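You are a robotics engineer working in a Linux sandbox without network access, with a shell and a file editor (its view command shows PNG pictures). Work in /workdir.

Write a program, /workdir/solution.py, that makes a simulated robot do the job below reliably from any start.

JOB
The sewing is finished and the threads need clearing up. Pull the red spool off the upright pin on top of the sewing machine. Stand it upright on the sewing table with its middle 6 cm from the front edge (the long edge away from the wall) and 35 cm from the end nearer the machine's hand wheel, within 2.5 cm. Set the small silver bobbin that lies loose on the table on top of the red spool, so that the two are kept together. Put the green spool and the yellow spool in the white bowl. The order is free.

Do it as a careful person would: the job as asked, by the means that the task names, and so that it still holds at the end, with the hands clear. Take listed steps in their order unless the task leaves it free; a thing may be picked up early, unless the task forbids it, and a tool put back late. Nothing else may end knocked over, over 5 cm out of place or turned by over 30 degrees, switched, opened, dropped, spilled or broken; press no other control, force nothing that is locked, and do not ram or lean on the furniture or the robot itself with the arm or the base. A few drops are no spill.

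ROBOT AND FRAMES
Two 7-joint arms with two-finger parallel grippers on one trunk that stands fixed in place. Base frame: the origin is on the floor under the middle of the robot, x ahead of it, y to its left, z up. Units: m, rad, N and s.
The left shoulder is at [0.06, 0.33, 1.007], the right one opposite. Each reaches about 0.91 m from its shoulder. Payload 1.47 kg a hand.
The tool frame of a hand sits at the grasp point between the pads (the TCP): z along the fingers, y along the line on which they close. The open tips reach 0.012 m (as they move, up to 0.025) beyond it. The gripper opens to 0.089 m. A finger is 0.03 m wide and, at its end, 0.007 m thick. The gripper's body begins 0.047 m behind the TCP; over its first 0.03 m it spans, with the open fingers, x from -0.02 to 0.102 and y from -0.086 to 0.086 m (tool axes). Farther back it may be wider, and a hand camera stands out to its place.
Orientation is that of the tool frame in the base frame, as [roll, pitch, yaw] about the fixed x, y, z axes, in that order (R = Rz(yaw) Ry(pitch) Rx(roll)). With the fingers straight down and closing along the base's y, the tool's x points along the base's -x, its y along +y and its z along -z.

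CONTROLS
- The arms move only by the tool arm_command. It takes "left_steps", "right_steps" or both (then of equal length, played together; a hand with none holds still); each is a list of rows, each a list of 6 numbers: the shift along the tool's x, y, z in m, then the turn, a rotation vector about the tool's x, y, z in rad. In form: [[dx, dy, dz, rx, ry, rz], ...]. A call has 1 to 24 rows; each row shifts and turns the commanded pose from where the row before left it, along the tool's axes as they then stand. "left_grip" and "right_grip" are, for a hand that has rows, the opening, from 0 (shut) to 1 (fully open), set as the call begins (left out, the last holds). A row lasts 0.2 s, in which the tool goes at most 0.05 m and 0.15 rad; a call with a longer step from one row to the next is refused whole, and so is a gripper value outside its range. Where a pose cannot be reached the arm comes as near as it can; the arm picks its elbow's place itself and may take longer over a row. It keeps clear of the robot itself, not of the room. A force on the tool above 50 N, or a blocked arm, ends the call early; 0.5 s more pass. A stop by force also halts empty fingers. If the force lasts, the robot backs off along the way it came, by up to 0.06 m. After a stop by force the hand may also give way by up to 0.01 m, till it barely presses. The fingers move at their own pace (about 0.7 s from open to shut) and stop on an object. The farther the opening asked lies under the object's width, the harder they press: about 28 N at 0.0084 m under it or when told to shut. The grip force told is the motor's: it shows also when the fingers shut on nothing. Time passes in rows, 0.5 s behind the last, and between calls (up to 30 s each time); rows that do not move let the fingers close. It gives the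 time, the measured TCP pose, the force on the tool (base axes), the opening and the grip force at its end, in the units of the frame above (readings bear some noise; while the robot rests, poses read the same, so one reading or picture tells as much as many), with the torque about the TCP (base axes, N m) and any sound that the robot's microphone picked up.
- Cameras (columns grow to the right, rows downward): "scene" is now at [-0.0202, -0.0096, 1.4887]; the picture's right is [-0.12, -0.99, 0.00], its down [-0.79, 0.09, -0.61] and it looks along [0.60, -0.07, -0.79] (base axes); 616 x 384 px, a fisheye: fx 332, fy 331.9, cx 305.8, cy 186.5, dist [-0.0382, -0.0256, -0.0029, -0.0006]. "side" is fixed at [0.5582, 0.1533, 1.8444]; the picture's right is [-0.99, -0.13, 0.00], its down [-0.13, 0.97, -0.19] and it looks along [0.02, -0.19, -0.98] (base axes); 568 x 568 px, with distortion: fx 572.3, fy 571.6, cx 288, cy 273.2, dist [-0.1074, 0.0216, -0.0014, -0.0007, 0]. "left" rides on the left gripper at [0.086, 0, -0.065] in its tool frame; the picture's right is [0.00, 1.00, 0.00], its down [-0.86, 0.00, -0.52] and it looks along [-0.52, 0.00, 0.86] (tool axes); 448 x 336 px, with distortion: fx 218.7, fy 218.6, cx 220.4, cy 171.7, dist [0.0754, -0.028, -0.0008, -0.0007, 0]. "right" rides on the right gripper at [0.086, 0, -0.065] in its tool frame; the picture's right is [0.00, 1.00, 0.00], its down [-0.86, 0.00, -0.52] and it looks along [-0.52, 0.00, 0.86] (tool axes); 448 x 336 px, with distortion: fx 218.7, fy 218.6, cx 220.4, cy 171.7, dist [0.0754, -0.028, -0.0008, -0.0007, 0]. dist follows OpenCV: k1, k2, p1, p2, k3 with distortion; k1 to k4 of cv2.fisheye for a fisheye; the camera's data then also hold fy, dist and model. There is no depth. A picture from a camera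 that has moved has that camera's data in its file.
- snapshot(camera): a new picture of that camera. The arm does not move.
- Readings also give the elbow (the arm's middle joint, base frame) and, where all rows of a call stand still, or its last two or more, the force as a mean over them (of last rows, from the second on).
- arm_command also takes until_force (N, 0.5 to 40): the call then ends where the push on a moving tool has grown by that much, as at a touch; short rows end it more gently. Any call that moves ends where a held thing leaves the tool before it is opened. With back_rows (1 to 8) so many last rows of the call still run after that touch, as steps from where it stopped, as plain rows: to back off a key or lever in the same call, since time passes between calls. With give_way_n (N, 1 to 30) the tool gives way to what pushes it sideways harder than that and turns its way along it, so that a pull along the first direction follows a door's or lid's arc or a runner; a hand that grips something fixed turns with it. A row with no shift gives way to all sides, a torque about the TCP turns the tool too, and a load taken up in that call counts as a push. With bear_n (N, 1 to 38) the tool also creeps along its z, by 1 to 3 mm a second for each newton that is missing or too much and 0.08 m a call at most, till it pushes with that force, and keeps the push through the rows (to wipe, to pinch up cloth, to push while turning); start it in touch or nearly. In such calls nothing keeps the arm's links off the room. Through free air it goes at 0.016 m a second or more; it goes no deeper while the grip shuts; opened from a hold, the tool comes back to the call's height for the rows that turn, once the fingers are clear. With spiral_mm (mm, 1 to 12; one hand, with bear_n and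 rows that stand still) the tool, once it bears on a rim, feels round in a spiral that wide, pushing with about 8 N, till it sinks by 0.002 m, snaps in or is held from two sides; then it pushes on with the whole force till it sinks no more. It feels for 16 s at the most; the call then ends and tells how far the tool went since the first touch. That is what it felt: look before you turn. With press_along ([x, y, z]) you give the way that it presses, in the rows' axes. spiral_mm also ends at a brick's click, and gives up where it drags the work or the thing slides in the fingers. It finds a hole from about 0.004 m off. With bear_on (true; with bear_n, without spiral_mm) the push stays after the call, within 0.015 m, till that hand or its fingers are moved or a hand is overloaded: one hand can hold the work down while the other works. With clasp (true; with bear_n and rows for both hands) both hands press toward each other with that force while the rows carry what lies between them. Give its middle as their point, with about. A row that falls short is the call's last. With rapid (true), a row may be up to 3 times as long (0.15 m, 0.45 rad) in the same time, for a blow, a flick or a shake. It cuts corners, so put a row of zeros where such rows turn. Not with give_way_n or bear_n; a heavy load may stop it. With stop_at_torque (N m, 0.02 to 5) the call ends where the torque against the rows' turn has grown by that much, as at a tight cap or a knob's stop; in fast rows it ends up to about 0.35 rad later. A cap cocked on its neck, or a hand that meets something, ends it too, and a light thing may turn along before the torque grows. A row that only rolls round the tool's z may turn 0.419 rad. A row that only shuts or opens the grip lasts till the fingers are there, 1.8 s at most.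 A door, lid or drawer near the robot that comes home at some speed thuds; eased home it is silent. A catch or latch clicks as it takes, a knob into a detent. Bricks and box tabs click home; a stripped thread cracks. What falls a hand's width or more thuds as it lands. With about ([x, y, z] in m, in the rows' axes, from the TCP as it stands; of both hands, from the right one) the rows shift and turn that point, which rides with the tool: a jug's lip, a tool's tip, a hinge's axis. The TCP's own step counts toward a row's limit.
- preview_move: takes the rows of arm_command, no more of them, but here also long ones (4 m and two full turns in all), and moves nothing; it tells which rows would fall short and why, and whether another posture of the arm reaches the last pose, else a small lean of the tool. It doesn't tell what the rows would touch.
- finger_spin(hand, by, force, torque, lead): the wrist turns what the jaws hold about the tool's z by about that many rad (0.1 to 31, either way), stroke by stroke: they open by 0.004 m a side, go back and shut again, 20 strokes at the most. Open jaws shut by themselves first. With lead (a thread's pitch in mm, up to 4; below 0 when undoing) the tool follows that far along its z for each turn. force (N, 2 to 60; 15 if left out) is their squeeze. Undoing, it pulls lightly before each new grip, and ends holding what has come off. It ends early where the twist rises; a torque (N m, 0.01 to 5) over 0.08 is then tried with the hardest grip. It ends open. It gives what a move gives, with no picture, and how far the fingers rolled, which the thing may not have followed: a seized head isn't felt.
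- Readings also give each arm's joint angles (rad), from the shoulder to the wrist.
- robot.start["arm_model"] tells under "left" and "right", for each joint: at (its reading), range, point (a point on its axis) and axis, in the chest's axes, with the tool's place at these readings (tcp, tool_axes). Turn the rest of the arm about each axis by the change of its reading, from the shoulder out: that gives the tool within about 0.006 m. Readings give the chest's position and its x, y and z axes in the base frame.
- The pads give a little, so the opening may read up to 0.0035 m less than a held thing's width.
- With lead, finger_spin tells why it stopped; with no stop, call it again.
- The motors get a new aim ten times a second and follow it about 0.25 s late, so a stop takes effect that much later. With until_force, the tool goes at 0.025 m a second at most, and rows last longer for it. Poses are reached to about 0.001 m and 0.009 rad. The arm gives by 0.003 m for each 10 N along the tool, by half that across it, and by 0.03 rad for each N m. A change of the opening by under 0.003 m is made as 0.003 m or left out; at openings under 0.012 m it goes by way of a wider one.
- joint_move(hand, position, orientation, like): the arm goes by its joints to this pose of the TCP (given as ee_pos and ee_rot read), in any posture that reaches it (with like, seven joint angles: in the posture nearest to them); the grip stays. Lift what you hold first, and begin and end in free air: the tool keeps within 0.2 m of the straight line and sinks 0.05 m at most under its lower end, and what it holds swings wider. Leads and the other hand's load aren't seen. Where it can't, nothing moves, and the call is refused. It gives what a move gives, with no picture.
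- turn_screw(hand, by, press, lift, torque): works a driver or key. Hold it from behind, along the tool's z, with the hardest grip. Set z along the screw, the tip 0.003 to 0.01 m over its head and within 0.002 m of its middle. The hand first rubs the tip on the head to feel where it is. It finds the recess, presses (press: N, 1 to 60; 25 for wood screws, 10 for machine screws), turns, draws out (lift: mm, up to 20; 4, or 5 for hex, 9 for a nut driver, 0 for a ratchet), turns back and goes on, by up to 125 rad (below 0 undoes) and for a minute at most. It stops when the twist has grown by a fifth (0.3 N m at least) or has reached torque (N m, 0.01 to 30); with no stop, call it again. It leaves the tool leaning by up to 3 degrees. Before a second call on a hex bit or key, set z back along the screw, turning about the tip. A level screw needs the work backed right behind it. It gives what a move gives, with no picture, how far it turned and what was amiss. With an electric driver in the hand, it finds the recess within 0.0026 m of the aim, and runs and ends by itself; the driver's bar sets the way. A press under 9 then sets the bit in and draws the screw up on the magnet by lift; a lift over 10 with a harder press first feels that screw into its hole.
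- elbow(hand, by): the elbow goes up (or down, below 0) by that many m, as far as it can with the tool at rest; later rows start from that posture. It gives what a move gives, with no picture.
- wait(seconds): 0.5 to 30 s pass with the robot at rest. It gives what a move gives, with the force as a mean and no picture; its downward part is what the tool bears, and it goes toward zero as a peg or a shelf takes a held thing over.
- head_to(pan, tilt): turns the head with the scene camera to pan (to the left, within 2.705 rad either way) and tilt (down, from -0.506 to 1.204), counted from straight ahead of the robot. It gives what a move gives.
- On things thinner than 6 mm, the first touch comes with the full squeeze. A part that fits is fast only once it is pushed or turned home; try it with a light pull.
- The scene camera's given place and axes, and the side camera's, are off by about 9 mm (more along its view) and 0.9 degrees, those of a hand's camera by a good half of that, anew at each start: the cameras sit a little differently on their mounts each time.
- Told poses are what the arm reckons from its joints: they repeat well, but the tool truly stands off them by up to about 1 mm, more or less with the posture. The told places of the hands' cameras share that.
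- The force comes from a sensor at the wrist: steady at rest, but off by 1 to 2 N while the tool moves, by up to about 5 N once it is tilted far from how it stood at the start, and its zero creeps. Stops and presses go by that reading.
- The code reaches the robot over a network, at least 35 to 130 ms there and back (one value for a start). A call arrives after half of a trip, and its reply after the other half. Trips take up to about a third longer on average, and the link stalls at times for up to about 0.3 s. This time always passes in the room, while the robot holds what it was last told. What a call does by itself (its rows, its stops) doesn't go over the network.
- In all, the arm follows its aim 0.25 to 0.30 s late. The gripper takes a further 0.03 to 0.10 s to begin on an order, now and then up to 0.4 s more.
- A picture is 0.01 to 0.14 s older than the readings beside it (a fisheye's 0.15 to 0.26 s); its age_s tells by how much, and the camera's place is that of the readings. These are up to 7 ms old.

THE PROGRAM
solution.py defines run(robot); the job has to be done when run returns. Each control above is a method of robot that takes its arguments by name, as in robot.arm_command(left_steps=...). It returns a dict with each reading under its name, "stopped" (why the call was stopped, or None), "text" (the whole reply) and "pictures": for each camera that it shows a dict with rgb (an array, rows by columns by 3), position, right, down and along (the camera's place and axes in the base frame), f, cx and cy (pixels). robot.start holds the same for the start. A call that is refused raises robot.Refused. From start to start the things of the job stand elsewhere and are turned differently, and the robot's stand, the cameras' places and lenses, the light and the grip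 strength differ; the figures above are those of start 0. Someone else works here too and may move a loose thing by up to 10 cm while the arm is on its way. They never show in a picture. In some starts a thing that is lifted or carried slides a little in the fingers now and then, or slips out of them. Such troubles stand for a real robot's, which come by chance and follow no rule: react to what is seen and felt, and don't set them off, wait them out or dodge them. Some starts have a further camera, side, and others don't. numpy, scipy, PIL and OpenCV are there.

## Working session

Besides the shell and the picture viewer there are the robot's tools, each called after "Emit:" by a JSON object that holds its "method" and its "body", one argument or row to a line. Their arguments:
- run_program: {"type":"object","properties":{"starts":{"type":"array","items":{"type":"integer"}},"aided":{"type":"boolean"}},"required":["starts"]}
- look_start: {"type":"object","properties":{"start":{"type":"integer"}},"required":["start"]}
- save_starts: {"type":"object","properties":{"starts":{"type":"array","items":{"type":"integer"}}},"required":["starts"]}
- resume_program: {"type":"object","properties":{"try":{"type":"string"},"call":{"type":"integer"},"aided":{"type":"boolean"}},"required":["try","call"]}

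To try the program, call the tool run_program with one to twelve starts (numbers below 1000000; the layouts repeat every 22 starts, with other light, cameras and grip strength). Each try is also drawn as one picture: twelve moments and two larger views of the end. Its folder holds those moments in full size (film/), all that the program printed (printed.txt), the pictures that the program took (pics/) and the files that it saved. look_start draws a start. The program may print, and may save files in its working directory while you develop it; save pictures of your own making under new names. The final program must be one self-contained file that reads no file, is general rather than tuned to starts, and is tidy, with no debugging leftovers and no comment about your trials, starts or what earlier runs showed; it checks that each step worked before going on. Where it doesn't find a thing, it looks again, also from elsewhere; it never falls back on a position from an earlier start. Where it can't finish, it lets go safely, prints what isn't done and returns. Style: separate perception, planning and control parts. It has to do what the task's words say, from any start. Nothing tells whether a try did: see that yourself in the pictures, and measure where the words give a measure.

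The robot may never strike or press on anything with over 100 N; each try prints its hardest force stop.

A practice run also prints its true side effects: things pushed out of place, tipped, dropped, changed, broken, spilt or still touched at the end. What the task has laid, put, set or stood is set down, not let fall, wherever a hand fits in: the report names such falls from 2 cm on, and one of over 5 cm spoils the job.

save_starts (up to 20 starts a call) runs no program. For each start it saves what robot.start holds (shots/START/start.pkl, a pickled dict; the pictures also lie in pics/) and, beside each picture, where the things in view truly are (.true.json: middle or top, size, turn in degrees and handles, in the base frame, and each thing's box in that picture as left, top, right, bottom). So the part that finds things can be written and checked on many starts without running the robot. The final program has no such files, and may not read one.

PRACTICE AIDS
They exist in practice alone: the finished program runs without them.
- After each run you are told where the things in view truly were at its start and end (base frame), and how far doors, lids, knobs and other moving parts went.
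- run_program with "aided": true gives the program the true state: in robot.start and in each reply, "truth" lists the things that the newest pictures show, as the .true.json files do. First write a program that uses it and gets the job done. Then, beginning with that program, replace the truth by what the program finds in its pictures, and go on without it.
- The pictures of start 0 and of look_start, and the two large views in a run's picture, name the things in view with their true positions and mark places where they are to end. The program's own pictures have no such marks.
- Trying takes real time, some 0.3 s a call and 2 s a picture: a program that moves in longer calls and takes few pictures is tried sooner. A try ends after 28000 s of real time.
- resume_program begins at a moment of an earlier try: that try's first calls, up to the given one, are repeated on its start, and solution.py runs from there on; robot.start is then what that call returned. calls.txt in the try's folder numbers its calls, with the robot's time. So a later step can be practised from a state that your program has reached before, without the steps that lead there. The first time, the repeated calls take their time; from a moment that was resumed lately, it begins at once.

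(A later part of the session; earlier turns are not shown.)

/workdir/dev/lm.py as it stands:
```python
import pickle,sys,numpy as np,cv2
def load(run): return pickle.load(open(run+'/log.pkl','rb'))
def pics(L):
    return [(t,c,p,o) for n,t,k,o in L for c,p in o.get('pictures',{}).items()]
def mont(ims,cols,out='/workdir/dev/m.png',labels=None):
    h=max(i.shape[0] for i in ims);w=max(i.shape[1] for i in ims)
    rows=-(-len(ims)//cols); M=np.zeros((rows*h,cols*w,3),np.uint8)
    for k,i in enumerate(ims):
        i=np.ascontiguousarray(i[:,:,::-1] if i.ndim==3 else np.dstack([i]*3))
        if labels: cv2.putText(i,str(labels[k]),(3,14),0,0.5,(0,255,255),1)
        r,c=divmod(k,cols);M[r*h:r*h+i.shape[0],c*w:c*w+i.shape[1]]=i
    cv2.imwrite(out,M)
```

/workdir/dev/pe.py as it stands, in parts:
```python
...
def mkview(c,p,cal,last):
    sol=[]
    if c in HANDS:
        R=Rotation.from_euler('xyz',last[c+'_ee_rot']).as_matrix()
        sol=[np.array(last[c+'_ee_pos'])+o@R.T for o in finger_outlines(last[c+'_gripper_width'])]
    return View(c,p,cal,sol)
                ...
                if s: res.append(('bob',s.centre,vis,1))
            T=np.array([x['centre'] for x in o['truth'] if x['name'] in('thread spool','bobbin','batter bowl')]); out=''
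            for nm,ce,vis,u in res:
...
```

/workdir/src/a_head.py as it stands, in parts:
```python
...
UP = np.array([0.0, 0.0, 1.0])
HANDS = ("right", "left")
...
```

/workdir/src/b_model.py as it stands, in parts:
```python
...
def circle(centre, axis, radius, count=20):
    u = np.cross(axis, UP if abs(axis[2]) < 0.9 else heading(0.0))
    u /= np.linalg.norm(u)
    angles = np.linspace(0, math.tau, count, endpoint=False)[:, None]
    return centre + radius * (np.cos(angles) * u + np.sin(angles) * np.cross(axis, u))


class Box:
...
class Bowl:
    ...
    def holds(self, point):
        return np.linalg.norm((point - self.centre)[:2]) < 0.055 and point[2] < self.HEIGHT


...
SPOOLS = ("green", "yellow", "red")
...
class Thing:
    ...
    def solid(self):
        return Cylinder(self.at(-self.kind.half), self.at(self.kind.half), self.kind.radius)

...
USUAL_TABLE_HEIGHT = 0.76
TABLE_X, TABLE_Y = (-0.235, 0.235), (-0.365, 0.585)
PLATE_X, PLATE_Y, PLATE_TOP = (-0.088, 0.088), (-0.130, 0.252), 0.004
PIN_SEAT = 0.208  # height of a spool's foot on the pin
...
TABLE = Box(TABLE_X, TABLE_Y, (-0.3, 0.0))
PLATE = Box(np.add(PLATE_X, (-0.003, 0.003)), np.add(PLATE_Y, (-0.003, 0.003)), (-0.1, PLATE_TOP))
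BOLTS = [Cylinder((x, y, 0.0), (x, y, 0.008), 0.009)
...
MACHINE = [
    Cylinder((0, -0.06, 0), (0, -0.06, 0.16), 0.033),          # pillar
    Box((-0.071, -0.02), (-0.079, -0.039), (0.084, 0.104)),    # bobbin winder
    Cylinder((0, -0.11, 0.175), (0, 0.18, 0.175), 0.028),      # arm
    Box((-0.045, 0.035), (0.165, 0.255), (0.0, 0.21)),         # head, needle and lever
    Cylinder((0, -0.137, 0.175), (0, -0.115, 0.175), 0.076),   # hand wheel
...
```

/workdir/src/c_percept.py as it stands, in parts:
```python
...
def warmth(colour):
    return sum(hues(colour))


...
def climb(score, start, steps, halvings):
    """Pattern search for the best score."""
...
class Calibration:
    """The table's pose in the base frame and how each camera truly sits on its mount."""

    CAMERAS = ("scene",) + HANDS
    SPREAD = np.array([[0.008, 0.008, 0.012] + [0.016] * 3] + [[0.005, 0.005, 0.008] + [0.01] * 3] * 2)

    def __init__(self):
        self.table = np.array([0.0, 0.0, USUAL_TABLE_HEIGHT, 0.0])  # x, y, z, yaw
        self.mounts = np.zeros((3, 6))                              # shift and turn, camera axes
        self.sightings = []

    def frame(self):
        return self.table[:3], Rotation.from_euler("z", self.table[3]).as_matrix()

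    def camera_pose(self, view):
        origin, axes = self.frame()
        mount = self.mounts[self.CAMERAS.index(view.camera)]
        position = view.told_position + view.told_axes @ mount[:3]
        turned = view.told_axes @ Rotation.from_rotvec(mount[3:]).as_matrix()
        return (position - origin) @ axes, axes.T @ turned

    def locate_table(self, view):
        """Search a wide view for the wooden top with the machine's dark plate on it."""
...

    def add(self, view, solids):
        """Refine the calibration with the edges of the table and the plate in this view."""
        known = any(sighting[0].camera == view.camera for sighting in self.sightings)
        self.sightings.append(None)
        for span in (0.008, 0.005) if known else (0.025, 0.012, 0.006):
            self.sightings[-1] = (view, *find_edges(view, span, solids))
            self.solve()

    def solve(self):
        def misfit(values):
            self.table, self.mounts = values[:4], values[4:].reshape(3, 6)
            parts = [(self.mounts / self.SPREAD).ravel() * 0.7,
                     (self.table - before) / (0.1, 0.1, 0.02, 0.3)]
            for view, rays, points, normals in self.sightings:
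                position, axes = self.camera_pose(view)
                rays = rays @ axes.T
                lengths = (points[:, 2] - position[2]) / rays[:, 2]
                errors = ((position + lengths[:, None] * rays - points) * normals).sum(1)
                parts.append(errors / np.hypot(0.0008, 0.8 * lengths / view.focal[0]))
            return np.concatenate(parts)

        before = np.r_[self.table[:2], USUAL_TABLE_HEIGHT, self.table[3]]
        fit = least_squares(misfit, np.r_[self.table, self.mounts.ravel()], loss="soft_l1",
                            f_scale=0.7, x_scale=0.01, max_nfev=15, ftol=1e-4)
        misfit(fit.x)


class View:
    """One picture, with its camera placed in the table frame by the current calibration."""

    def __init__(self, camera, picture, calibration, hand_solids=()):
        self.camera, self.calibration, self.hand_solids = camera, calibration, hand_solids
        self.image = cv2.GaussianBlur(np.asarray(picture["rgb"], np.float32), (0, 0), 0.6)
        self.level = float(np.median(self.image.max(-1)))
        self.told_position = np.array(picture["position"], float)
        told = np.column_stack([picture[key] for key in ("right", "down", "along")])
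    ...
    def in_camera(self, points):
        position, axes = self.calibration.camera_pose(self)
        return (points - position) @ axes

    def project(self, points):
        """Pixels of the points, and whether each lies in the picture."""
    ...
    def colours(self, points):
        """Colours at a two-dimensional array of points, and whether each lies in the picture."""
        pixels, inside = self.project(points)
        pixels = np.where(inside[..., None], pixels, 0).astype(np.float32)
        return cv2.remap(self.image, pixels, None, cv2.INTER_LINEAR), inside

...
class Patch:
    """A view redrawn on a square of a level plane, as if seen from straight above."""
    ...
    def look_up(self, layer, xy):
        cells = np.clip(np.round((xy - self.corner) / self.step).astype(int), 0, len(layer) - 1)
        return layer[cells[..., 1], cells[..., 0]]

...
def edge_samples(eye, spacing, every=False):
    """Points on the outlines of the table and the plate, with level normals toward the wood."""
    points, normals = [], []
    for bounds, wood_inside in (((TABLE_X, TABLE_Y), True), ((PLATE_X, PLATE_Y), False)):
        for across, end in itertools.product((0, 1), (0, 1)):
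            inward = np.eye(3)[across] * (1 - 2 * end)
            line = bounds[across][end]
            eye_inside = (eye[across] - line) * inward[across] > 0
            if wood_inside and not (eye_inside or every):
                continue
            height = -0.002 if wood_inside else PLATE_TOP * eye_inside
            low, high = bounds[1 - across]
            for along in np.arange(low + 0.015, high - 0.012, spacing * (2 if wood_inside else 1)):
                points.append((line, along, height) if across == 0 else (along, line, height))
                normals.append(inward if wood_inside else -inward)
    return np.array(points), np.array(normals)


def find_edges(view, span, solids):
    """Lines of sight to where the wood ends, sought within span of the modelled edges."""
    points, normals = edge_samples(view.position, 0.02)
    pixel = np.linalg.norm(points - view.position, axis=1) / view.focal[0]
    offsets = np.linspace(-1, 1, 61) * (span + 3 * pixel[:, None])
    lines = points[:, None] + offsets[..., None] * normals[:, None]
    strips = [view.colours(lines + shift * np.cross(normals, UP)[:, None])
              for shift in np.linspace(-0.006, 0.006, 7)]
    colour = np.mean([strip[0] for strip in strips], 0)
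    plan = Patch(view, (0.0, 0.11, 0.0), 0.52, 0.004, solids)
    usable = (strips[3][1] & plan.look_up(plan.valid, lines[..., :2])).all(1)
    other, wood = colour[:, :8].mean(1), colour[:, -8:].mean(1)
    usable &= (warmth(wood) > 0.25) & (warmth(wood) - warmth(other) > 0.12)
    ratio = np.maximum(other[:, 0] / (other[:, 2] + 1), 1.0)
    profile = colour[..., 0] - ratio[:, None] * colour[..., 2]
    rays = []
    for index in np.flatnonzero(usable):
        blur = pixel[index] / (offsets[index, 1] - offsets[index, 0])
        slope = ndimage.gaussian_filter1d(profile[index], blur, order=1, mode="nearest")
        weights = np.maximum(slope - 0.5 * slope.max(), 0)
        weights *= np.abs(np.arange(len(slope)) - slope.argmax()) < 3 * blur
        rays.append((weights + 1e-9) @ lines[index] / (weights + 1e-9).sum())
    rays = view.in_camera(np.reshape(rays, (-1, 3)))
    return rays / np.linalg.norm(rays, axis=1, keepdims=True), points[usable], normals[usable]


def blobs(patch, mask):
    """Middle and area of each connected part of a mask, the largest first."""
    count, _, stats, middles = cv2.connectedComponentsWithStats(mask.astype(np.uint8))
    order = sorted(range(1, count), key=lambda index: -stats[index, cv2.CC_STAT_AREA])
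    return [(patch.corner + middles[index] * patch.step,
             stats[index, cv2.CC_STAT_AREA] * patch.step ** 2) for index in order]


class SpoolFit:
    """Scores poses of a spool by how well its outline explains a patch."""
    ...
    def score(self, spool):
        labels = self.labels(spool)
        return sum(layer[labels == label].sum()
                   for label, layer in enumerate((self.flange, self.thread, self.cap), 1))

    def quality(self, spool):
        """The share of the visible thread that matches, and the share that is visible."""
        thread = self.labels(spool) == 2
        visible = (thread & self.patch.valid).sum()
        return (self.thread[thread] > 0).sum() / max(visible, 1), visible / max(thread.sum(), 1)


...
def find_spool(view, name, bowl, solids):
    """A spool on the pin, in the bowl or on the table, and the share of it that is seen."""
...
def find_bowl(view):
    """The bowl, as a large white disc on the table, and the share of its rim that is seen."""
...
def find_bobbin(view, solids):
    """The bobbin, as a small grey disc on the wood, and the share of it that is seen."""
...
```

```bash
cd /workdir && python3 - <<'E'
p='src/c_percept.py'; s=open(p).read()
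a=s.index("    def add(self, view, solids):"); b=s.index("class View:")
s=s[:a]+'''    def add(self, view, solids):
        """Refine the calibration with the edges of the table and the plate in this view."""
        self.sightings.append(Sighting(view, solids))
        same = [sighting for sighting in self.sightings if sighting.view.camera == view.camera]
        fresh = len(same) <= 3
        for span in (0.024, 0.012, 0.006) if fresh else (0.006,):
            for sighting in same if fresh else same[-1:]:
                sighting.find_edges(span)
            self.solve(span)

    def misfit(self, values):
        """Errors of the edges and the parameters' offsets from their priors, in units of spread."""
        self.table, self.mounts = values[:4], values[4:].reshape(3, 6)
        edges = np.concatenate([sighting.errors() for sighting in self.sightings])
        return edges, np.r_[(self.table[2] - USUAL_TABLE_HEIGHT) / 0.01, (self.mounts / self.SPREAD).ravel()]

    def solve(self, span):
        """Gauss-Newton steps that weigh outlying edges down ever more."""
        values = np.r_[self.table, self.mounts.ravel()]
        for scale in np.geomspace(span / 0.002, 1.0, 5):
            edges, priors = self.misfit(values)
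            errors = np.r_[edges, priors]
            slopes = np.array([np.concatenate(self.misfit(values + 1e-5 * unit)) - errors
                               for unit in np.eye(len(values))]) / 1e-5
            weighted = slopes * np.r_[0.5 / (1 + (edges / scale) ** 2), np.ones(len(priors))]
            values = values - np.linalg.solve(weighted @ slopes.T + 400 * np.eye(len(values)), weighted @ errors)
        self.misfit(values)


'''+s[b:]
a=s.index("def find_edges(view"); b=s.index("def blobs(")
s=s[:a]+'''class Sighting:
    """Lines of sight of one view to where the wood ends, each paired with a modelled edge."""

    def __init__(self, view, solids):
        self.view, self.solids = view, solids
        self.rays = self.points = self.normals = np.zeros((0, 3))

    def find_edges(self, span):
        view = self.view
        points, normals = edge_samples(view.position, 0.02)
        pixel = np.linalg.norm(points - view.position, axis=1) / view.focal[0]
        offsets = np.linspace(-1, 1, 61) * (span + 3 * pixel[:, None])
        lines = points[:, None] + offsets[..., None] * normals[:, None]
        strips = [view.colours(lines + shift * np.cross(normals, UP)[:, None])
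                  for shift in np.linspace(-0.006, 0.006, 7)]
        colour = np.mean([strip[0] for strip in strips], 0)
        plan = Patch(view, (0.0, 0.11, 0.0), 0.52, 0.004, self.solids)
        usable = (strips[3][1] & plan.look_up(plan.valid, lines[..., :2])).all(1)
        other, wood = colour[:, :8].mean(1), colour[:, -8:].mean(1)
        usable &= (warmth(wood) > 0.25) & (warmth(wood) - warmth(other) > 0.12)
        ratio = np.maximum(other[:, 0] / (other[:, 2] + 1), 1.0)
        profile = colour[..., 0] - ratio[:, None] * colour[..., 2]
        found = []
        for index in np.flatnonzero(usable):
            blur = pixel[index] / (offsets[index, 1] - offsets[index, 0])
            slope = ndimage.gaussian_filter1d(profile[index], blur, order=1, mode="nearest")
            weights = np.maximum(slope - 0.5 * slope.max(), 0)
            weights *= np.abs(np.arange(len(slope)) - slope.argmax()) < 3 * blur
            found.append((weights + 1e-9) @ lines[index] / (weights + 1e-9).sum())
        rays = view.in_camera(np.reshape(found, (-1, 3)))
        self.rays = rays / np.linalg.norm(rays, axis=1, keepdims=True)
        self.points, self.normals = points[usable], normals[usable]

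    def errors(self):
        position, axes = self.view.calibration.camera_pose(self.view)
        rays = self.rays @ axes.T
        lengths = (self.points[:, 2] - position[2]) / rays[:, 2]
        errors = ((position + lengths[:, None] * rays - self.points) * self.normals).sum(1)
        return errors / np.hypot(0.0006, 0.6 * lengths / self.view.focal[0])


'''+s[b:]
s=s.replace("sighting[0].camera","sighting.view.camera")
open(p,'w').write(s)
E
cat > dev/calt.py <<'E'
from pe import *
import glob
def views(run,cal):
    last=None
    for n,t,k,o in load(run):
        if 'right_ee_pos' in o: last=o
        for c,p in o.get('pictures',{}).items(): yield t,mkview(c,p,cal,last),o,last
if __name__=='__main__':
  R={}
  for run in sys.argv[1:]:
    cal=Calibration(); t0=time.time()
    for t,v,o,_ in views(run,cal):
        if t=='first':
            ok=cal.locate_table(v); tb=[x for x in o['truth'] if x['name']=='sewing table'][0]['centre']; tr=np.array([tb[0],tb[1]-0.11,0.76,0])
            bowl=Bowl(np.array([x for x in o['truth'] if x['name']=='batter bowl'][0]['centre'])-tr[:3]); print(run,ok,(cal.table-tr)*1e3)
        if t in('first','survey'):
            cal.add(v,MACHINE+[bowl]); e=cal.sightings[-1].errors(); print('  ',v.camera,len(e),np.median(np.abs(e)).round(2),((cal.table-tr)*1e3).round(1))
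    print((cal.mounts*1e3).round(1),time.time()-t0)
    for s in cal.sightings[1:]:
        pos,ax=cal.camera_pose(s.view); r=s.rays@ax.T; l=(s.points[:,2]-pos[2])/r[:,2]; e=((pos+l[:,None]*r-s.points)*s.normals).sum(1)
        for p,n,x in zip(s.points,s.normals,e): R.setdefault((round(p[2],3),tuple(n[:2]),round(p[0] if n[0] else p[1],3)),[]).append(x)
  for k in sorted(R): print(k,len(R[k]),(np.percentile(R[k],[25,50,75])*1e3).round(2))
E
cd dev; python3 calt.py ../runs/005* ../runs/006_start{105,204,313} | sed 's/np.float64//g'
```

```text
../runs/005_start2 True [-25.   0.   0.   0.]
   scene 65 0.38 [-13.2   0.    1.4 -12.4]
   right 31 0.1 [-9.2  4.9  6.6 -1.4]
   right 18 0.07 [-0.5  1.1  5.5 -2.8]
   right 30 0.32 [-1.1  1.   2.9 -1.1]
   right 43 0.54 [-2.1  2.3  3.6  5.1]
   left 25 0.22 [-1.5  1.9  2.7  0.5]
   left 18 0.25 [-1.6  2.1  2.8  1. ]
   left 19 0.09 [-1.6  2.   2.8  0.9]
   left 38 0.28 [-1.7  2.4  2.1  0.2]
[[  3.3  -7.    8.2   6.   -6.2  -7.3]
 [  3.   -4.6   9.5   0.   -2.    0.4]
 [  6.1   1.6  10.4  -3.2   2.8 -13. ]] 2.029247999191284
../runs/005_start8 True [-15. -10.   0.   0.]
   scene 62 0.36 [-4.7  3.5 -4.5  4. ]
   right 31 0.23 [-2.   1.  -6.9  3.3]
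   right 17 0.13 [-2.5  0.2 -7.6  1.6]
   right 27 0.21 [-3.5  1.5 -6.3  2.2]
   right 45 0.43 [-3.1  1.   0.8  1.5]
   left 35 0.22 [-2.9  0.9  0.5 -0.8]
   left 20 0.4 [-2.6  0.8 -0.4 -3.4]
   left 31 0.1 [-2.4  0.7 -1.2 -5.2]
   left 40 0.46 [-3.4  2.   1.  -0.5]
[[ -0.6  -5.1  -7.7  -0.3  -8.   11.6]
 [  0.6   2.1 -13.7  -3.6  -7.2  -0.3]
 [  3.9   3.4  11.2  -3.9  -1.9  -9. ]] 1.9990191459655762
../runs/006_start105 True [15. 40.  0.  0.]
   scene 65 0.32 [-2.7 17.9  5.9 -0.9]
   right 29 0.11 [-4.5  1.8  7.  -8.7]
   right 16 0.12 [ -1.1  -0.5   6.2 -10.2]
   right 24 0.2 [-1.6 -1.3  3.  -7.3]
   right 41 0.34 [-2.3 -0.3  2.9 -1.2]
   left 21 0.16 [-2.3 -0.3  3.3 -0.8]
   left 19 0.26 [-2.1 -0.3  2.6 -2.7]
   left 21 0.09 [-2.4 -0.2  3.1 -1. ]
   left 37 0.32 [-2.5  0.2  2.6 -1.5]
[[ 9.3  4.2  7.2 -4.9 16.5 -7. ]
 [-0.5 -2.2  5.4  8.2 -1.7 -6.5]
 [-2.1  3.5  5.1 -6.7  6.3  1.6]] 1.6164939403533936
../runs/006_start204 True [25. 10.  0.  0.]
   scene 61 0.36 [-5.1 -7.5  4.9 -5.9]
   right 30 0.15 [-1.2  4.3  3.9  1.9]
   right 18 0.11 [-2.3 -0.2  3.4 -0.5]
   right 29 0.12 [-2.6  0.4  3.5 -0.3]
   right 43 0.48 [-3.5  1.4  4.5  5.8]
   left 24 0.2 [-3.4  1.4  4.6  5.4]
   left 13 0.34 [-3.3  1.3  4.2  4.2]
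   left 26 0.09 [-3.2  1.3  4.1  3.8]
   left 43 0.42 [-3.1  1.6  2.3  1.2]
[[ -2.4   2.2   8.6 -10.7   5.9 -15.4]
 [  3.8   4.6  -1.6   0.6   2.2  -3.5]
 [  0.3   3.8  10.1   6.9   1.    1.7]] 1.8609983921051025
../runs/006_start313 True [  5. -10.   0.   0.]
   scene 61 0.36 [ -0.2  -8.3   5.7 -17.6]
   right 30 0.15 [ 0.7  2.6  7.7 -6.2]
   right 17 0.11 [-0.8 -0.7  7.4 -7.9]
   right 28 0.16 [-1.2 -0.7  6.  -6.8]
   right 42 0.36 [-2.4  0.7  4.7  0.7]
   left 13 0.35 [-2.9  1.2  6.   4.2]
   left 15 0.08 [-2.6  1.   5.3  2.2]
   left 22 0.07 [-2.5  0.9  4.9  1.1]
   left 41 0.54 [-2.6  1.3  4.8  1.6]
[[  1.4   3.1   5.6   2.9 -15.   -8.7]
 [  2.4   2.5   3.9  -5.8   0.7  -7.4]
 [  3.5  -0.9   4.6  13.6  15.3   5. ]] 1.8258085250854492
((-0.002), ((-1.0), (-0.0)), (0.235)) 81 [0.34 0.73 1.11]
((-0.002), ((-0.0), (-1.0)), (0.585)) 1 [1. 1. 1.]
((-0.002), ((0.0), (1.0)), (-0.365)) 49 [-2.42 -1.13  0.32]
((-0.002), ((1.0), (0.0)), (-0.235)) 241 [-0.41  0.02  0.33]
((0.0), ((-1.0), (-0.0)), (-0.088)) 321 [-0.11  0.1   0.29]
((0.0), ((-0.0), (-1.0)), (-0.13)) 107 [0.01 0.25 0.7 ]
((0.004), ((-0.0), (-1.0)), (-0.13)) 66 [-1.16 -0.74 -0.23]
((0.004), ((0.0), (1.0)), (0.252)) 36 [2.4  3.73 5.05]
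((0.004), ((1.0), (0.0)), (0.088)) 207 [0.21 0.56 0.76]
```

```bash
cd /workdir/dev && cat > dims.py <<'E'
from calt import *
import pe
from scipy.sparse import lil_matrix
runs=sorted(glob.glob('../runs/00[56]*')); D=[]
for ri,run in enumerate(runs):
    cal=Calibration(); S=[]
    for t,v,o,_ in views(run,cal):
        if t=='first':
            cal.locate_table(v); tb=[x for x in o['truth'] if x['name']=='sewing table'][0]['centre']; tr=np.array([tb[0],tb[1]-0.11,0.76,0])
        sol=MACHINE+[Bowl(np.array(x['centre'])-tr[:3]) for x in o['truth'] if x['name']=='batter bowl']+[Thing('red',np.array(x['centre'])-tr[:3]).solid() for x in o['truth'] if x['name']=='thread spool']
        if t in('first','survey'): cal.add(v,sol)
        elif v.camera!='scene' and not t.endswith(('lift','look','above')): s=Sighting(v,sol); s.find_edges(0.008); cal.sightings.append(s)
    for s in cal.sightings:
        if s.view.camera=='scene': continue
        s.find_edges(0.007); v=s.view
        for r,p,n in zip(s.rays,s.points,s.normals): D.append((ri*2+HANDS.index(v.camera),v.told_position-tr[:3],v.told_axes,r,p,n))
pickle.dump(D,open('/tmp/D.pkl','wb'))
E
python3 dims.py; cat > dims2.py <<'E'
from pe import *
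D=pickle.load(open('/tmp/D.pkl','rb')); ci,TP,TA,RY,PT,NM=[np.array(x) for x in zip(*D)]
keys=[(round(float(p[2]),3),int(n[0]),int(n[1]),round(float(p[0] if n[0] else p[1]),3)) for p,n in zip(PT,NM)]
K=sorted(set(keys)); gi=np.array([K.index(k) for k in keys]); nc=ci.max()+1
for usef in(0,1):
  def f(x):
    m=x[:nc*7].reshape(nc,7); off=x[nc*7:nc*7+len(K)]; dz=x[nc*7+len(K):]
    M=m[ci]; pos=TP+np.einsum('nij,nj->ni',TA,M[:,:3]); ry=RY.copy(); ry[:,2]*=1+M[:,6]*usef
    r=np.einsum('nij,nj->ni',TA,Rotation.from_rotvec(M[:,3:6]).apply(ry))
    l=(PT[:,2]+dz[gi]-pos[:,2])/r[:,2]; e=((pos+l[:,None]*r-PT)*NM).sum(1)-off[gi]
    return e/np.hypot(0.0003,0.4*l/218),np.r_[(m/[.005,.005,.008,.01,.01,.01,.01]).ravel(),off/0.005,dz/0.002]
  x=np.zeros(nc*7+2*len(K))
  for sc in(5,3,2,1,1,1,1):
    e,p=f(x); r=np.r_[e,p]; J=np.array([np.concatenate(f(x+1e-6*u))-r for u in np.eye(len(x))])/1e-6
    W=J*np.r_[1/(1+(e/sc)**2),np.ones(len(p))]; x-=np.linalg.solve(W@J.T,W@r)
  e,p=f(x); print('med',np.median(np.abs(e)))
  for i,k in enumerate(K): print(k,(gi==i).sum(),'off',round(x[nc*7+i]*1e3,2),'dz',round(x[nc*7+len(K)+i]*1e3,2),'mad',np.median(np.abs(e[gi==i])).round(2))
  print((x[:nc*7].reshape(nc,7)*1e3).round(1))
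E
python3 dims2.py
```

```text
med 0.39370489553529947
(-0.002, -1, 0, 0.235) 643 off -2.85 dz 0.03 mad 0.43
(-0.002, 0, -1, 0.585) 54 off -1.88 dz 1.19 mad 0.47
(-0.002, 0, 1, -0.365) 217 off -4.18 dz -0.52 mad 0.56
(-0.002, 1, 0, -0.235) 687 off -4.97 dz -3.25 mad 0.47
(0.0, -1, 0, -0.088) 1265 off 1.97 dz 2.0 mad 0.35
(0.0, 0, -1, -0.13) 345 off -0.73 dz 0.92 mad 0.56
(0.0, 0, 1, 0.252) 2 off 8.25 dz 0.02 mad 0.13
(0.004, -1, 0, -0.088) 188 off 2.34 dz -0.03 mad 0.21
(0.004, 0, -1, -0.13) 309 off -0.34 dz 1.02 mad 0.36
(0.004, 0, 1, 0.252) 143 off 7.79 dz 1.4 mad 0.49
(0.004, 1, 0, 0.088) 803 off 0.96 dz 1.46 mad 0.33
[[  4.1  -3.6   8.4   0.7   0.2   3.5   0. ]
 [  6.9   1.5   7.1  -5.3   0.5 -15.3   0. ]
 [ -0.1   0.3 -16.5  -5.1  -2.6   2.6   0. ]
 [  4.1   0.6   7.   -8.   -4.4 -11.6   0. ]
 [ -1.7  -3.    3.3   6.5   2.   -6.2   0. ]
 [ -1.5   2.3   2.3 -10.7   2.4  -1.7   0. ]
 [  3.5   3.9  -3.4  -0.1   4.9   0.3   0. ]
 [  0.4   1.9   7.3   3.7  -1.1   1.6   0. ]
 [  1.8   3.    4.7  -6.4   2.2  -3.9   0. ]
 [  3.9  -2.    3.7   8.1  14.6   8.3   0. ]
 [ -3.2  -4.5  -1.1  -6.7   9.    6.8   0. ]
 [  2.9   2.1  -1.8  -4.3   3.1   1.8   0. ]
 [ -1.7  -7.2  11.1   0.1  -7.9  -7.5   0. ]
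 [ -1.    1.4   5.6   0.4   3.1  -0.3   0. ]
 [  2.1   6.5  -1.8  -2.5   6.3   4.7   0. ]
 [ -1.4   0.1  -6.3   1.8   0.4   1.6   0. ]
 [  0.7  -2.8  -7.1  -0.5  -0.6   1.6   0. ]
 [ -3.2  -4.8   2.7   5.2  -4.8   2.6   0. ]
 [ -1.9   1.7  -4.1   1.5   7.1   0.9   0. ]
 [  0.    1.9   6.1   2.1   4.8   2.5   0. ]]
med 0.3872604222951307
(-0.002, -1, 0, 0.235) 643 off -2.84 dz 0.03 mad 0.44
(-0.002, 0, -1, 0.585) 54 off -1.81 dz 1.27 mad 0.54
(-0.002, 0, 1, -0.365) 217 off -4.2 dz -0.68 mad 0.6
(-0.002, 1, 0, -0.235) 687 off -4.98 dz -3.23 mad 0.45
(0.0, -1, 0, -0.088) 1265 off 2.0 dz 2.0 mad 0.34
(0.0, 0, -1, -0.13) 345 off -0.77 dz 0.76 mad 0.57
(0.0, 0, 1, 0.252) 2 off 8.24 dz 0.02 mad 0.13
(0.004, -1, 0, -0.088) 188 off 2.37 dz 0.09 mad 0.22
(0.004, 0, -1, -0.13) 309 off -0.33 dz 0.92 mad 0.36
(0.004, 0, 1, 0.252) 143 off 7.76 dz 1.42 mad 0.5
(0.004, 1, 0, 0.088) 803 off 0.92 dz 1.46 mad 0.33
[[  4.1  -3.7   8.6   0.5   0.2   3.5  -1. ]
 [  6.9   2.2   5.5  -3.1   0.4 -15.2   6. ]
 [ -0.2   0.1 -15.8  -5.9  -2.3   2.5  -2.7]
 [  4.1   1.4   5.3  -5.7  -4.3 -11.4   6.3]
 [ -1.7  -3.4   4.3   5.1   2.   -6.2  -4.4]
 [ -1.4   3.1   0.7  -8.3   2.4  -1.7   6.4]
 [  3.5   3.8  -2.8  -0.6   5.    0.2  -2.3]
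 [  0.4   2.3   6.6   4.8  -1.2   1.7   2.8]
 [  1.9   3.2   4.1  -5.9   1.7  -3.9   2.3]
 [  4.   -1.8   3.1   8.9  14.5   8.3   2.2]
 [ -3.3  -4.5  -0.9  -7.    9.1   6.8  -1. ]
 [  3.1   1.8  -0.7  -5.5   2.8   1.9  -4.2]
 [ -1.7  -7.1  10.9   0.5  -8.1  -7.6   1. ]
 [ -0.9   1.4   5.6   0.4   2.9  -0.4   0.2]
 [  2.    6.4  -1.5  -2.8   6.4   4.7  -1.3]
 [ -1.3   0.6  -7.5   3.4   0.3   1.6   4.3]
 [  0.7  -2.8  -6.8  -0.7  -0.6   1.6  -1. ]
 [ -3.2  -4.1   1.3   7.1  -4.8   2.7   5.3]
 [ -2.    1.7  -3.8   1.4   7.2   0.8  -1.3]
 [  0.    2.4   5.3   3.4   4.8   2.6   3.3]]
```

```bash
cd /workdir && python3 - <<'E'
p='src/b_model.py'; s=open(p).read()
s=s.replace("(-0.235, 0.235), (-0.365, 0.585)","(-0.24, 0.24), (-0.37, 0.59)").replace("(-0.088, 0.088), (-0.130, 0.252), 0.004","(-0.09, 0.09), (-0.13, 0.26), 0.004")
s=s.replace("PLATE = Box(np.add(PLATE_X, (-0.003, 0.003)), np.add(PLATE_Y, (-0.003, 0.003)), (-0.1, PLATE_TOP))","PLATE = Box(np.add(PLATE_X, (-0.001, 0.001)), np.add(PLATE_Y, (-0.001, 0.001)), (-0.1, PLATE_TOP))")
open(p,'w').write(s)
p='src/c_percept.py'; s=open(p).read()
s=s.replace("height = -0.002 if wood_inside else PLATE_TOP * eye_inside","height = -0.004 if wood_inside else PLATE_TOP if eye_inside else 0.0015")
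s=s.replace("USUAL_TABLE_HEIGHT) / 0.01,","USUAL_TABLE_HEIGHT) / 0.004,").replace("[[0.005, 0.005, 0.008] + [0.01] * 3]","[[0.004, 0.004, 0.008] + [0.007] * 3]")
open(p,'w').write(s)
E
cd dev; python3 calt.py ../runs/00[56]* | sed 's/np.float64//g' | awk '/runs/{print; n=0; next} /^   /{n++; if(n==5||n==9) print; next} /^\(/{print}'
```

```text
../runs/005_start2 True [-25.   0.   0.   0.]
   right 42 0.12 [0.9 2.2 0.1 4.1]
   left 41 0.18 [1.3 1.5 0.7 2.6]
../runs/005_start8 True [-15. -10.   0.   0.]
   right 41 0.11 [-0.2  0.9 -1.6  1.5]
   left 41 0.24 [-0.1  0.7  0.1  1.7]
../runs/006_start105 True [15. 40.  0.  0.]
   right 43 0.29 [ 1.3 -0.8 -1.6 -6.7]
   left 35 0.22 [ 0.8 -0.7  1.5 -0.6]
../runs/006_start204 True [25. 10.  0.  0.]
   right 41 0.14 [0.2 0.9 0.1 1.4]
   left 42 0.3 [-0.1  0.9  1.2  3.2]
../runs/006_start313 True [  5. -10.   0.   0.]
   right 40 0.2 [ 1.2  0.2 -0.1 -4. ]
   left 42 0.18 [0.2 1.2 1.9 1.8]
../runs/006_start412 True [ 15. -10.   0.   0.]
   right 53 0.1 [-1.   1.1  2.   7.2]
   left 40 0.15 [-0.2  0.5  0.2  2.6]
../runs/006_start520 True [-15. -10.   0.   0.]
   right 43 0.09 [-0.4 -0.4 -1.4 -3.4]
   left 39 0.27 [-1.1  0.4  0.6  1.1]
../runs/006_start627 True [-25. -10.   0.   0.]
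   right 42 0.19 [ 2.3  0.9  1.7 -1.2]
   left 44 0.14 [1.5 1.4 2.8 2.9]
../runs/006_start770 True [-5. 20.  0.  0.]
   right 46 0.16 [-0.4  0.8 -0.6  1.5]
   left 43 0.22 [-0.1  0.4  0.1  1.5]
../runs/006_start865 True [-5.  0.  0.  0.]
   right 45 0.19 [-0.1  1.2 -1.7  1.6]
   left 28 0.25 [-0.2  1.1  0.4  4.2]
((-0.004), ((-1.0), (-0.0)), (0.24)) 157 [-0.41 -0.14  0.15]
((-0.004), ((-0.0), (-1.0)), (0.59)) 3 [-1.83 -1.82 -1.41]
((-0.004), ((0.0), (1.0)), (-0.37)) 95 [-0.73 -0.12  0.54]
((-0.004), ((1.0), (0.0)), (-0.24)) 523 [-0.23  0.16  0.52]
((0.002), ((-1.0), (-0.0)), (-0.09)) 670 [-0.1   0.05  0.23]
((0.002), ((-0.0), (-1.0)), (-0.13)) 210 [-0.4  -0.12  0.11]
((0.004), ((-0.0), (-1.0)), (-0.13)) 120 [-0.05  0.22  0.63]
((0.004), ((0.0), (1.0)), (0.26)) 64 [-0.61 -0.05  0.71]
((0.004), ((1.0), (0.0)), (0.09)) 393 [-0.3  -0.05  0.17]
```

```bash
cd /workdir/dev && cat > det.py <<'E'
from calt import *
from collections import defaultdict
E=defaultdict(list)
for run in sys.argv[1:]:
    cal=Calibration(); V=list(views(run,cal))
    for t,v,o,_ in V:
        if t=='first':
            cal.locate_table(v); tb=[x for x in o['truth'] if x['name']=='sewing table'][0]['centre']; tr=np.array([tb[0],tb[1]-0.11,0.76,0])
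        if t in('first','survey'): cal.add(v,MACHINE)
    og,ax=cal.frame(); bowlT=None
    for i,(t,v,o,_) in enumerate(V):
        T=lambda n:[(np.array(x['centre'])-og)@ax for x in o['truth'] if x['name']==n]
        if T('batter bowl'): bowlT=Bowl(T('batter bowl')[0])
        hold=t.endswith(('lift','look','above')); tag=f"{run[-7:]} {i} {t} {v.camera[0]}"
        c='s' if v.camera=='scene' else 'h'
        b,vis=find_bowl(v)
        if b is not None:
            e=np.linalg.norm(b.centre-bowlT.centre); E['bowl'+c].append(e)
            if e>0.006 and c=='h' or e>0.012: print(tag,'bowl',round(e*1e3),round(vis,2))
        elif v.project(bowlT.rim)[1].mean()>0.7: print(tag,'bowl missed')
        for n in SPOOLS:
            s,vis=find_spool(v,n,bowlT,MACHINE)
            if s is None or hold: continue
            if not T('thread spool'): print(tag,n,'no truth',vis); continue
            e=min(np.linalg.norm(s.centre-x) for x in T('thread spool')); inb=bowlT.holds(s.centre)
            if vis>0.5: E['spool'+c+('b' if inb else '')].append(e)
            if (e>0.004 and c=='h' or e>0.012 or not s.upright) and vis>0.5: print(tag,n,'inbowl' if inb else '',round(e*1e3),round(vis,2),s.upright)
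        if c=='h' and not hold:
            s,vis=find_bobbin(v,MACHINE+[bowlT]+[Thing('red',x).solid() for x in T('thread spool')])
            if s is not None:
                e=np.linalg.norm(s.centre-T('bobbin')[0]) if T('bobbin') else 1; E['bob'].append(e)
                if e>0.003: print(tag,'bobbin',round(e*1e3),round(vis,2),s.centre)
            elif T('bobbin') and T('bobbin')[0][2]<0.02: print(tag,'bobbin missed',T('bobbin')[0])
for k in E: print(k,len(E[k]),(np.percentile(E[k],[50,90,100])*1e3).round(1))
E
(python3 det.py ../runs/005* ../runs/006_start{105,204,313} > /tmp/a.txt & python3 det.py ../runs/006_start{412,520,627,770,865} > /tmp/b.txt; wait); wc -l /tmp/a.txt /tmp/b.txt; grep -v inbowl /tmp/a.txt | head -90; tail -7 /tmp/b.txt
```

```text
  162 /tmp/a.txt
  178 /tmp/b.txt
  340 total
_start2 6 survey l bobbin 588 1.0 [0.0298 0.3959 0.006 ]
_start2 7 survey l bobbin 393 0.38 [0.1852 0.1392 0.006 ]
_start2 8 survey l bobbin 55 0.66 [-0.0769 -0.2204  0.006 ]
_start2 9 survey l green  9 1.0 True
_start2 9 survey l bobbin 57 0.72 [-0.0813 -0.2184  0.006 ]
_start2 11 greenhover r green  7 1.0 True
_start2 11 greenhover r yellow  30 1.0 True
_start2 11 greenhover r bobbin 192 0.78 [-0.1686 -0.3242  0.006 ]
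_start2 12 greenhover r green  6 1.0 True
_start2 12 greenhover r yellow  4 1.0 True
_start2 13 greenhover r green  4 1.0 True
_start2 14 greenat r green  5 1.0 True
_start2 18 greenleft r bobbin missed [-0.0327 -0.1884  0.0053]
_start2 25 yellowleft r bobbin missed [-0.0327 -0.1884  0.0053]
_start2 27 redhover r bobbin missed [-0.0327 -0.1884  0.0053]
_start2 28 redat r bobbin missed [-0.0327 -0.1884  0.0053]
_start2 32 redleft r bobbin missed [-0.0327 -0.1884  0.0053]
_start2 33 park s red  9 1.0 False
_start2 39 bobbinleft r bobbin 400 1.0 [ 0.2213 -0.019   0.006 ]
_start2 40 park s red  10 1.0 False
_start2 41 end r bobbin 420 0.66 [-0.039  0.377  0.006]
_start2 43 park s red  10 1.0 False
_start8 0 first s yellow  9 1.0 False
_start8 3 survey r bobbin missed [-0.2295 -0.2973  0.0058]
_start8 4 survey r yellow  5 1.0 True
_start8 4 survey r bobbin 197 0.66 [-0.037  -0.2564  0.006 ]
_start8 5 park s yellow  10 1.0 False
_start8 6 survey l yellow  6 0.84 True
_start8 6 survey l bobbin 691 1.0 [-0.1697  0.3916  0.006 ]
_start8 7 survey l bobbin 689 1.0 [-0.1686  0.3888  0.006 ]
_start8 8 survey l bobbin 459 0.47 [ 0.1699 -0.0717  0.006 ]
_start8 9 survey l green  9 1.0 True
_start8 9 survey l yellow  7 0.86 True
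_start8 9 survey l bobbin 200 0.66 [-0.0338 -0.2548  0.006 ]
_start8 10 park s yellow  10 1.0 False
_start8 11 greenhover r bobbin missed [-0.2295 -0.2973  0.0058]
_start8 12 greenat r bobbin missed [-0.2295 -0.2973  0.0058]
_start8 16 greenleft r bobbin 687 1.0 [-0.1674  0.3869  0.006 ]
_start8 17 park s yellow  10 1.0 False
_start8 18 yellowhover r bobbin missed [-0.2295 -0.2973  0.0058]
_start8 19 yellowat r bobbin missed [-0.2295 -0.2973  0.0058]
_start8 23 yellowleft r bobbin 685 1.0 [-0.1685  0.3855  0.006 ]
_start8 25 redhover r bobbin missed [-0.2295 -0.2973  0.0058]
_start8 26 redat r bobbin missed [-0.2295 -0.2973  0.0058]
_start8 30 redleft r bobbin 703 1.0 [-0.0344  0.3778  0.006 ]
_start8 31 park s red  11 1.0 False
_start8 38 park s red  12 1.0 False
_start8 39 end r bobbin 49 0.47 [-0.1846 -0.0225  0.006 ]
_start8 41 park s red  12 1.0 False
tart105 0 first s yellow  9 1.0 False
tart105 2 survey r green  4 1.0 True
tart105 4 survey r yellow  7 1.0 True
tart105 4 survey r bobbin missed [-0.2276 -0.2365  0.0044]
tart105 5 park s yellow  8 1.0 False
tart105 6 survey l yellow  5 0.91 True
tart105 6 survey l bobbin 683 1.0 [0.0298 0.3964 0.006 ]
tart105 7 survey l bobbin missed [-0.2276 -0.2365  0.0044]
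tart105 8 survey l yellow  4 0.96 True
tart105 8 survey l bobbin 411 0.53 [ 0.1525 -0.0797  0.006 ]
tart105 9 survey l yellow  9 1.0 True
tart105 9 survey l bobbin missed [-0.2276 -0.2365  0.0044]
tart105 10 park s yellow  8 1.0 False
tart105 11 greenhover r green  4 1.0 True
tart105 11 greenhover r bobbin 189 0.62 [-0.046 -0.185  0.006]
tart105 12 greenhover r yellow  6 1.0 True
tart105 12 greenhover r bobbin 192 0.56 [-0.0426 -0.185   0.006 ]
tart105 13 greenhover r yellow  6 1.0 True
tart105 13 greenhover r bobbin 194 0.5 [-0.0406 -0.185   0.006 ]
tart105 14 greenat r bobbin 196 0.62 [-0.0368 -0.1906  0.006 ]
tart105 17 slip r bobbin 625 1.0 [-0.1683  0.3861  0.006 ]
tart204 3 survey r bobbin missed [-0.067  -0.3487  0.0048]
tart204 4 survey r yellow  5 1.0 True
tart204 4 survey r bobbin 729 1.0 [-0.0355  0.3793  0.006 ]
tart204 6 survey l bobbin 747 1.0 [-0.1695  0.3917  0.006 ]
tart204 7 survey l bobbin 746 1.0 [-0.1686  0.3901  0.006 ]
tart204 8 survey l green  5 1.0 True
tart204 8 survey l bobbin 356 0.53 [ 0.1647 -0.0789  0.006 ]
tart204 9 survey l green  6 1.0 True
tart204 9 survey l yellow  8 1.0 True
tart204 9 survey l bobbin 268 0.53 [-0.1544 -0.0949  0.006 ]
tart204 11 greenhover r yellow  5 1.0 True
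tart204 11 greenhover r bobbin 147 0.53 [-0.0428 -0.2039  0.006 ]
tart204 12 greenat r bobbin missed [-0.067  -0.3487  0.0048]
tart204 16 greenleft r bobbin 743 1.0 [-0.1648  0.3877  0.006 ]
tart204 23 yellowleft r bobbin missed [-0.067  -0.3487  0.0048]
tart204 25 redhover r bobbin 765 1.0 [0.232  0.3557 0.006 ]
tart204 26 redat r bobbin missed [-0.067  -0.3487  0.0048]
tart204 30 redleft r bobbin missed [-0.067  -0.3487  0.0048]
tart204 31 park s red  10 1.0 False
tart204 33 bobbinat r bobbin missed [-0.1129 -0.3196  0.0048]
bowls 40 [3.3 4.6 4.7]
spools 79 [ 7.6 11.4 13.9]
spoolh 93 [ 2.9  5.4 18.4]
bob 68 [ 50.4 564.3 750.2]
bowlh 73 [2.  4.3 9.3]
spoolhb 44 [ 3.5  7.6 28.4]
spoolsb 29 [ 8.9 10.9 11. ]
```

```bash
cd /workdir/dev && cat > ov3.py <<'E'
from calt import *
def calib(run):
    cal=Calibration(); V=list(views(run,cal))
    for t,v,o,_ in V:
        if t=='first': cal.locate_table(v)
        if t in('first','survey'): cal.add(v,MACHINE)
    return cal,V
def crop(v,c,rings,half=None,size=300):
    px=v.project(c)[0]; half=half or 0.042*v.focal[0]/np.linalg.norm(c-v.position); k=size/2/half
    M=np.array([[k,0,size/2-k*px[0]],[0,k,size/2-k*px[1]]]); im=cv2.warpAffine(np.clip(v.image*1.3,0,255).astype(np.uint8),M,(size,size),flags=cv2.INTER_CUBIC)
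    for r in rings:
        for q in v.project(r)[0]@M[:,:2].T+M[:,2]: cv2.circle(im,tuple(np.round(q).astype(int)),1,(0,255,255),-1)
    return im
if __name__=='__main__':
  ims=[]
  for run,idx in(('005_start2',(2,4,9,11,14,41,0)),('005_start8',(4,9,12,19,0)),('006_start204',(4,9))):
    cal,V=calib('../runs/'+run); og,ax=cal.frame()
    for i in idx:
        t,v,o,_=V[i]
        for x in o['truth']:
            c=(np.array(x['centre'])-og)@ax
            if x['name']=='thread spool' and c[2]<0.03 and v.project(c)[1]: ims.append(crop(v,c,[circle(c+z*UP,UP,r) for z,r in((-0.0235,0.015),(0.014,0.0137),(0.0235,0.0075))]))
  mont(ims[:24],6)
E
python3 ov3.py
```

```text
(no output)
```

View /workdir/dev/m.png

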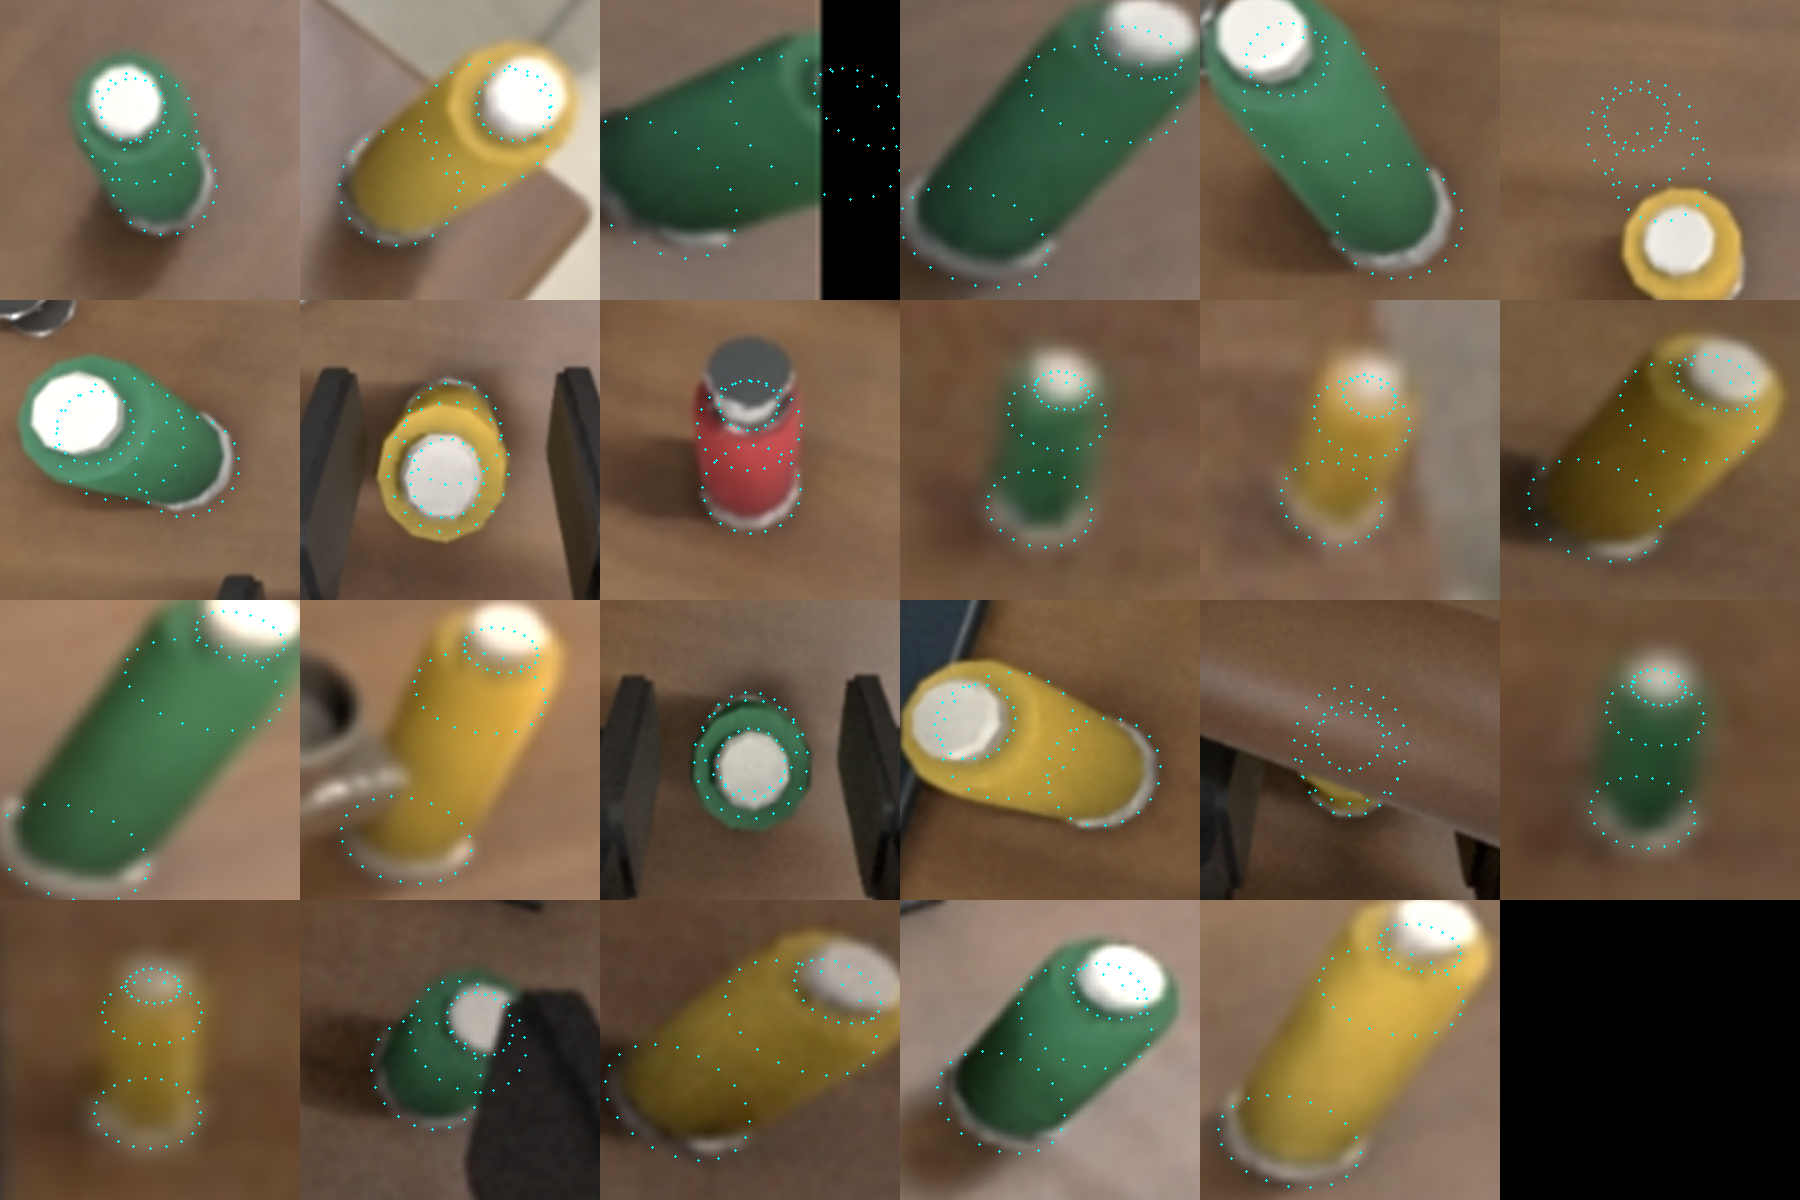

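```bash
cd /workdir/dev && cat > shape.py <<'E'
from ov3 import *
F=[]
for run in sorted(glob.glob('../runs/00[56]*')):
    cal,V=calib(run); og,ax=cal.frame()
    for t,v,o,_ in V:
        if v.camera=='scene' or t.endswith(('lift','look','above','hover')): continue
        for x in o['truth']:
            c=(np.array(x['centre'])-og)@ax
            if x['name']=='thread spool' and c[2]<0.03 and x['tilt']<3 and v.project(c+0.03*UP)[1] and np.linalg.norm(c-v.position)<0.3:
                c[2]=0.0235; p=Patch(v,c,0.06,0.0005,MACHINE); s=Thing('green',c)
                for n in SPOOLS:
                    f=SpoolFit(p,n); q=f.quality(s)
                    if q[0]>0.7 and q[1]>0.9: F.append((f,s,n))
print(len(F))
def parts(x):
    return (((-0.0235,x[0]),(x[1],x[0])),((x[1],x[2]),(x[3],x[4]),(x[5],x[4]),(x[6],x[7])),((x[6],x[9]),(x[8],x[9])))
def sc(x):
    SpoolFit.PARTS=parts(x); return sum(f.score(s) for f,s,n in F)
x0=[0.0145,-0.0215,0.012,-0.017,0.0137,0.02,0.0245,0.0105,0.029,0.008]
b,x=climb(sc,x0,[0.001]*10,2); b,x=climb(sc,x,[0.001]*10,2); print(x)
for n in SPOOLS: print(n,np.median([f.quality(s)[0] for f,s,m in F if m==n]))
E
python3 shape.py
```

```text
66
[ 0.045  -0.0215  0.011  -0.0145  0.0132  0.0195  0.025   0.0095  0.0275  0.008 ]
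green 0.9072704590774683
yellow 0.8746675665445056
red 0.7683081329697872
```

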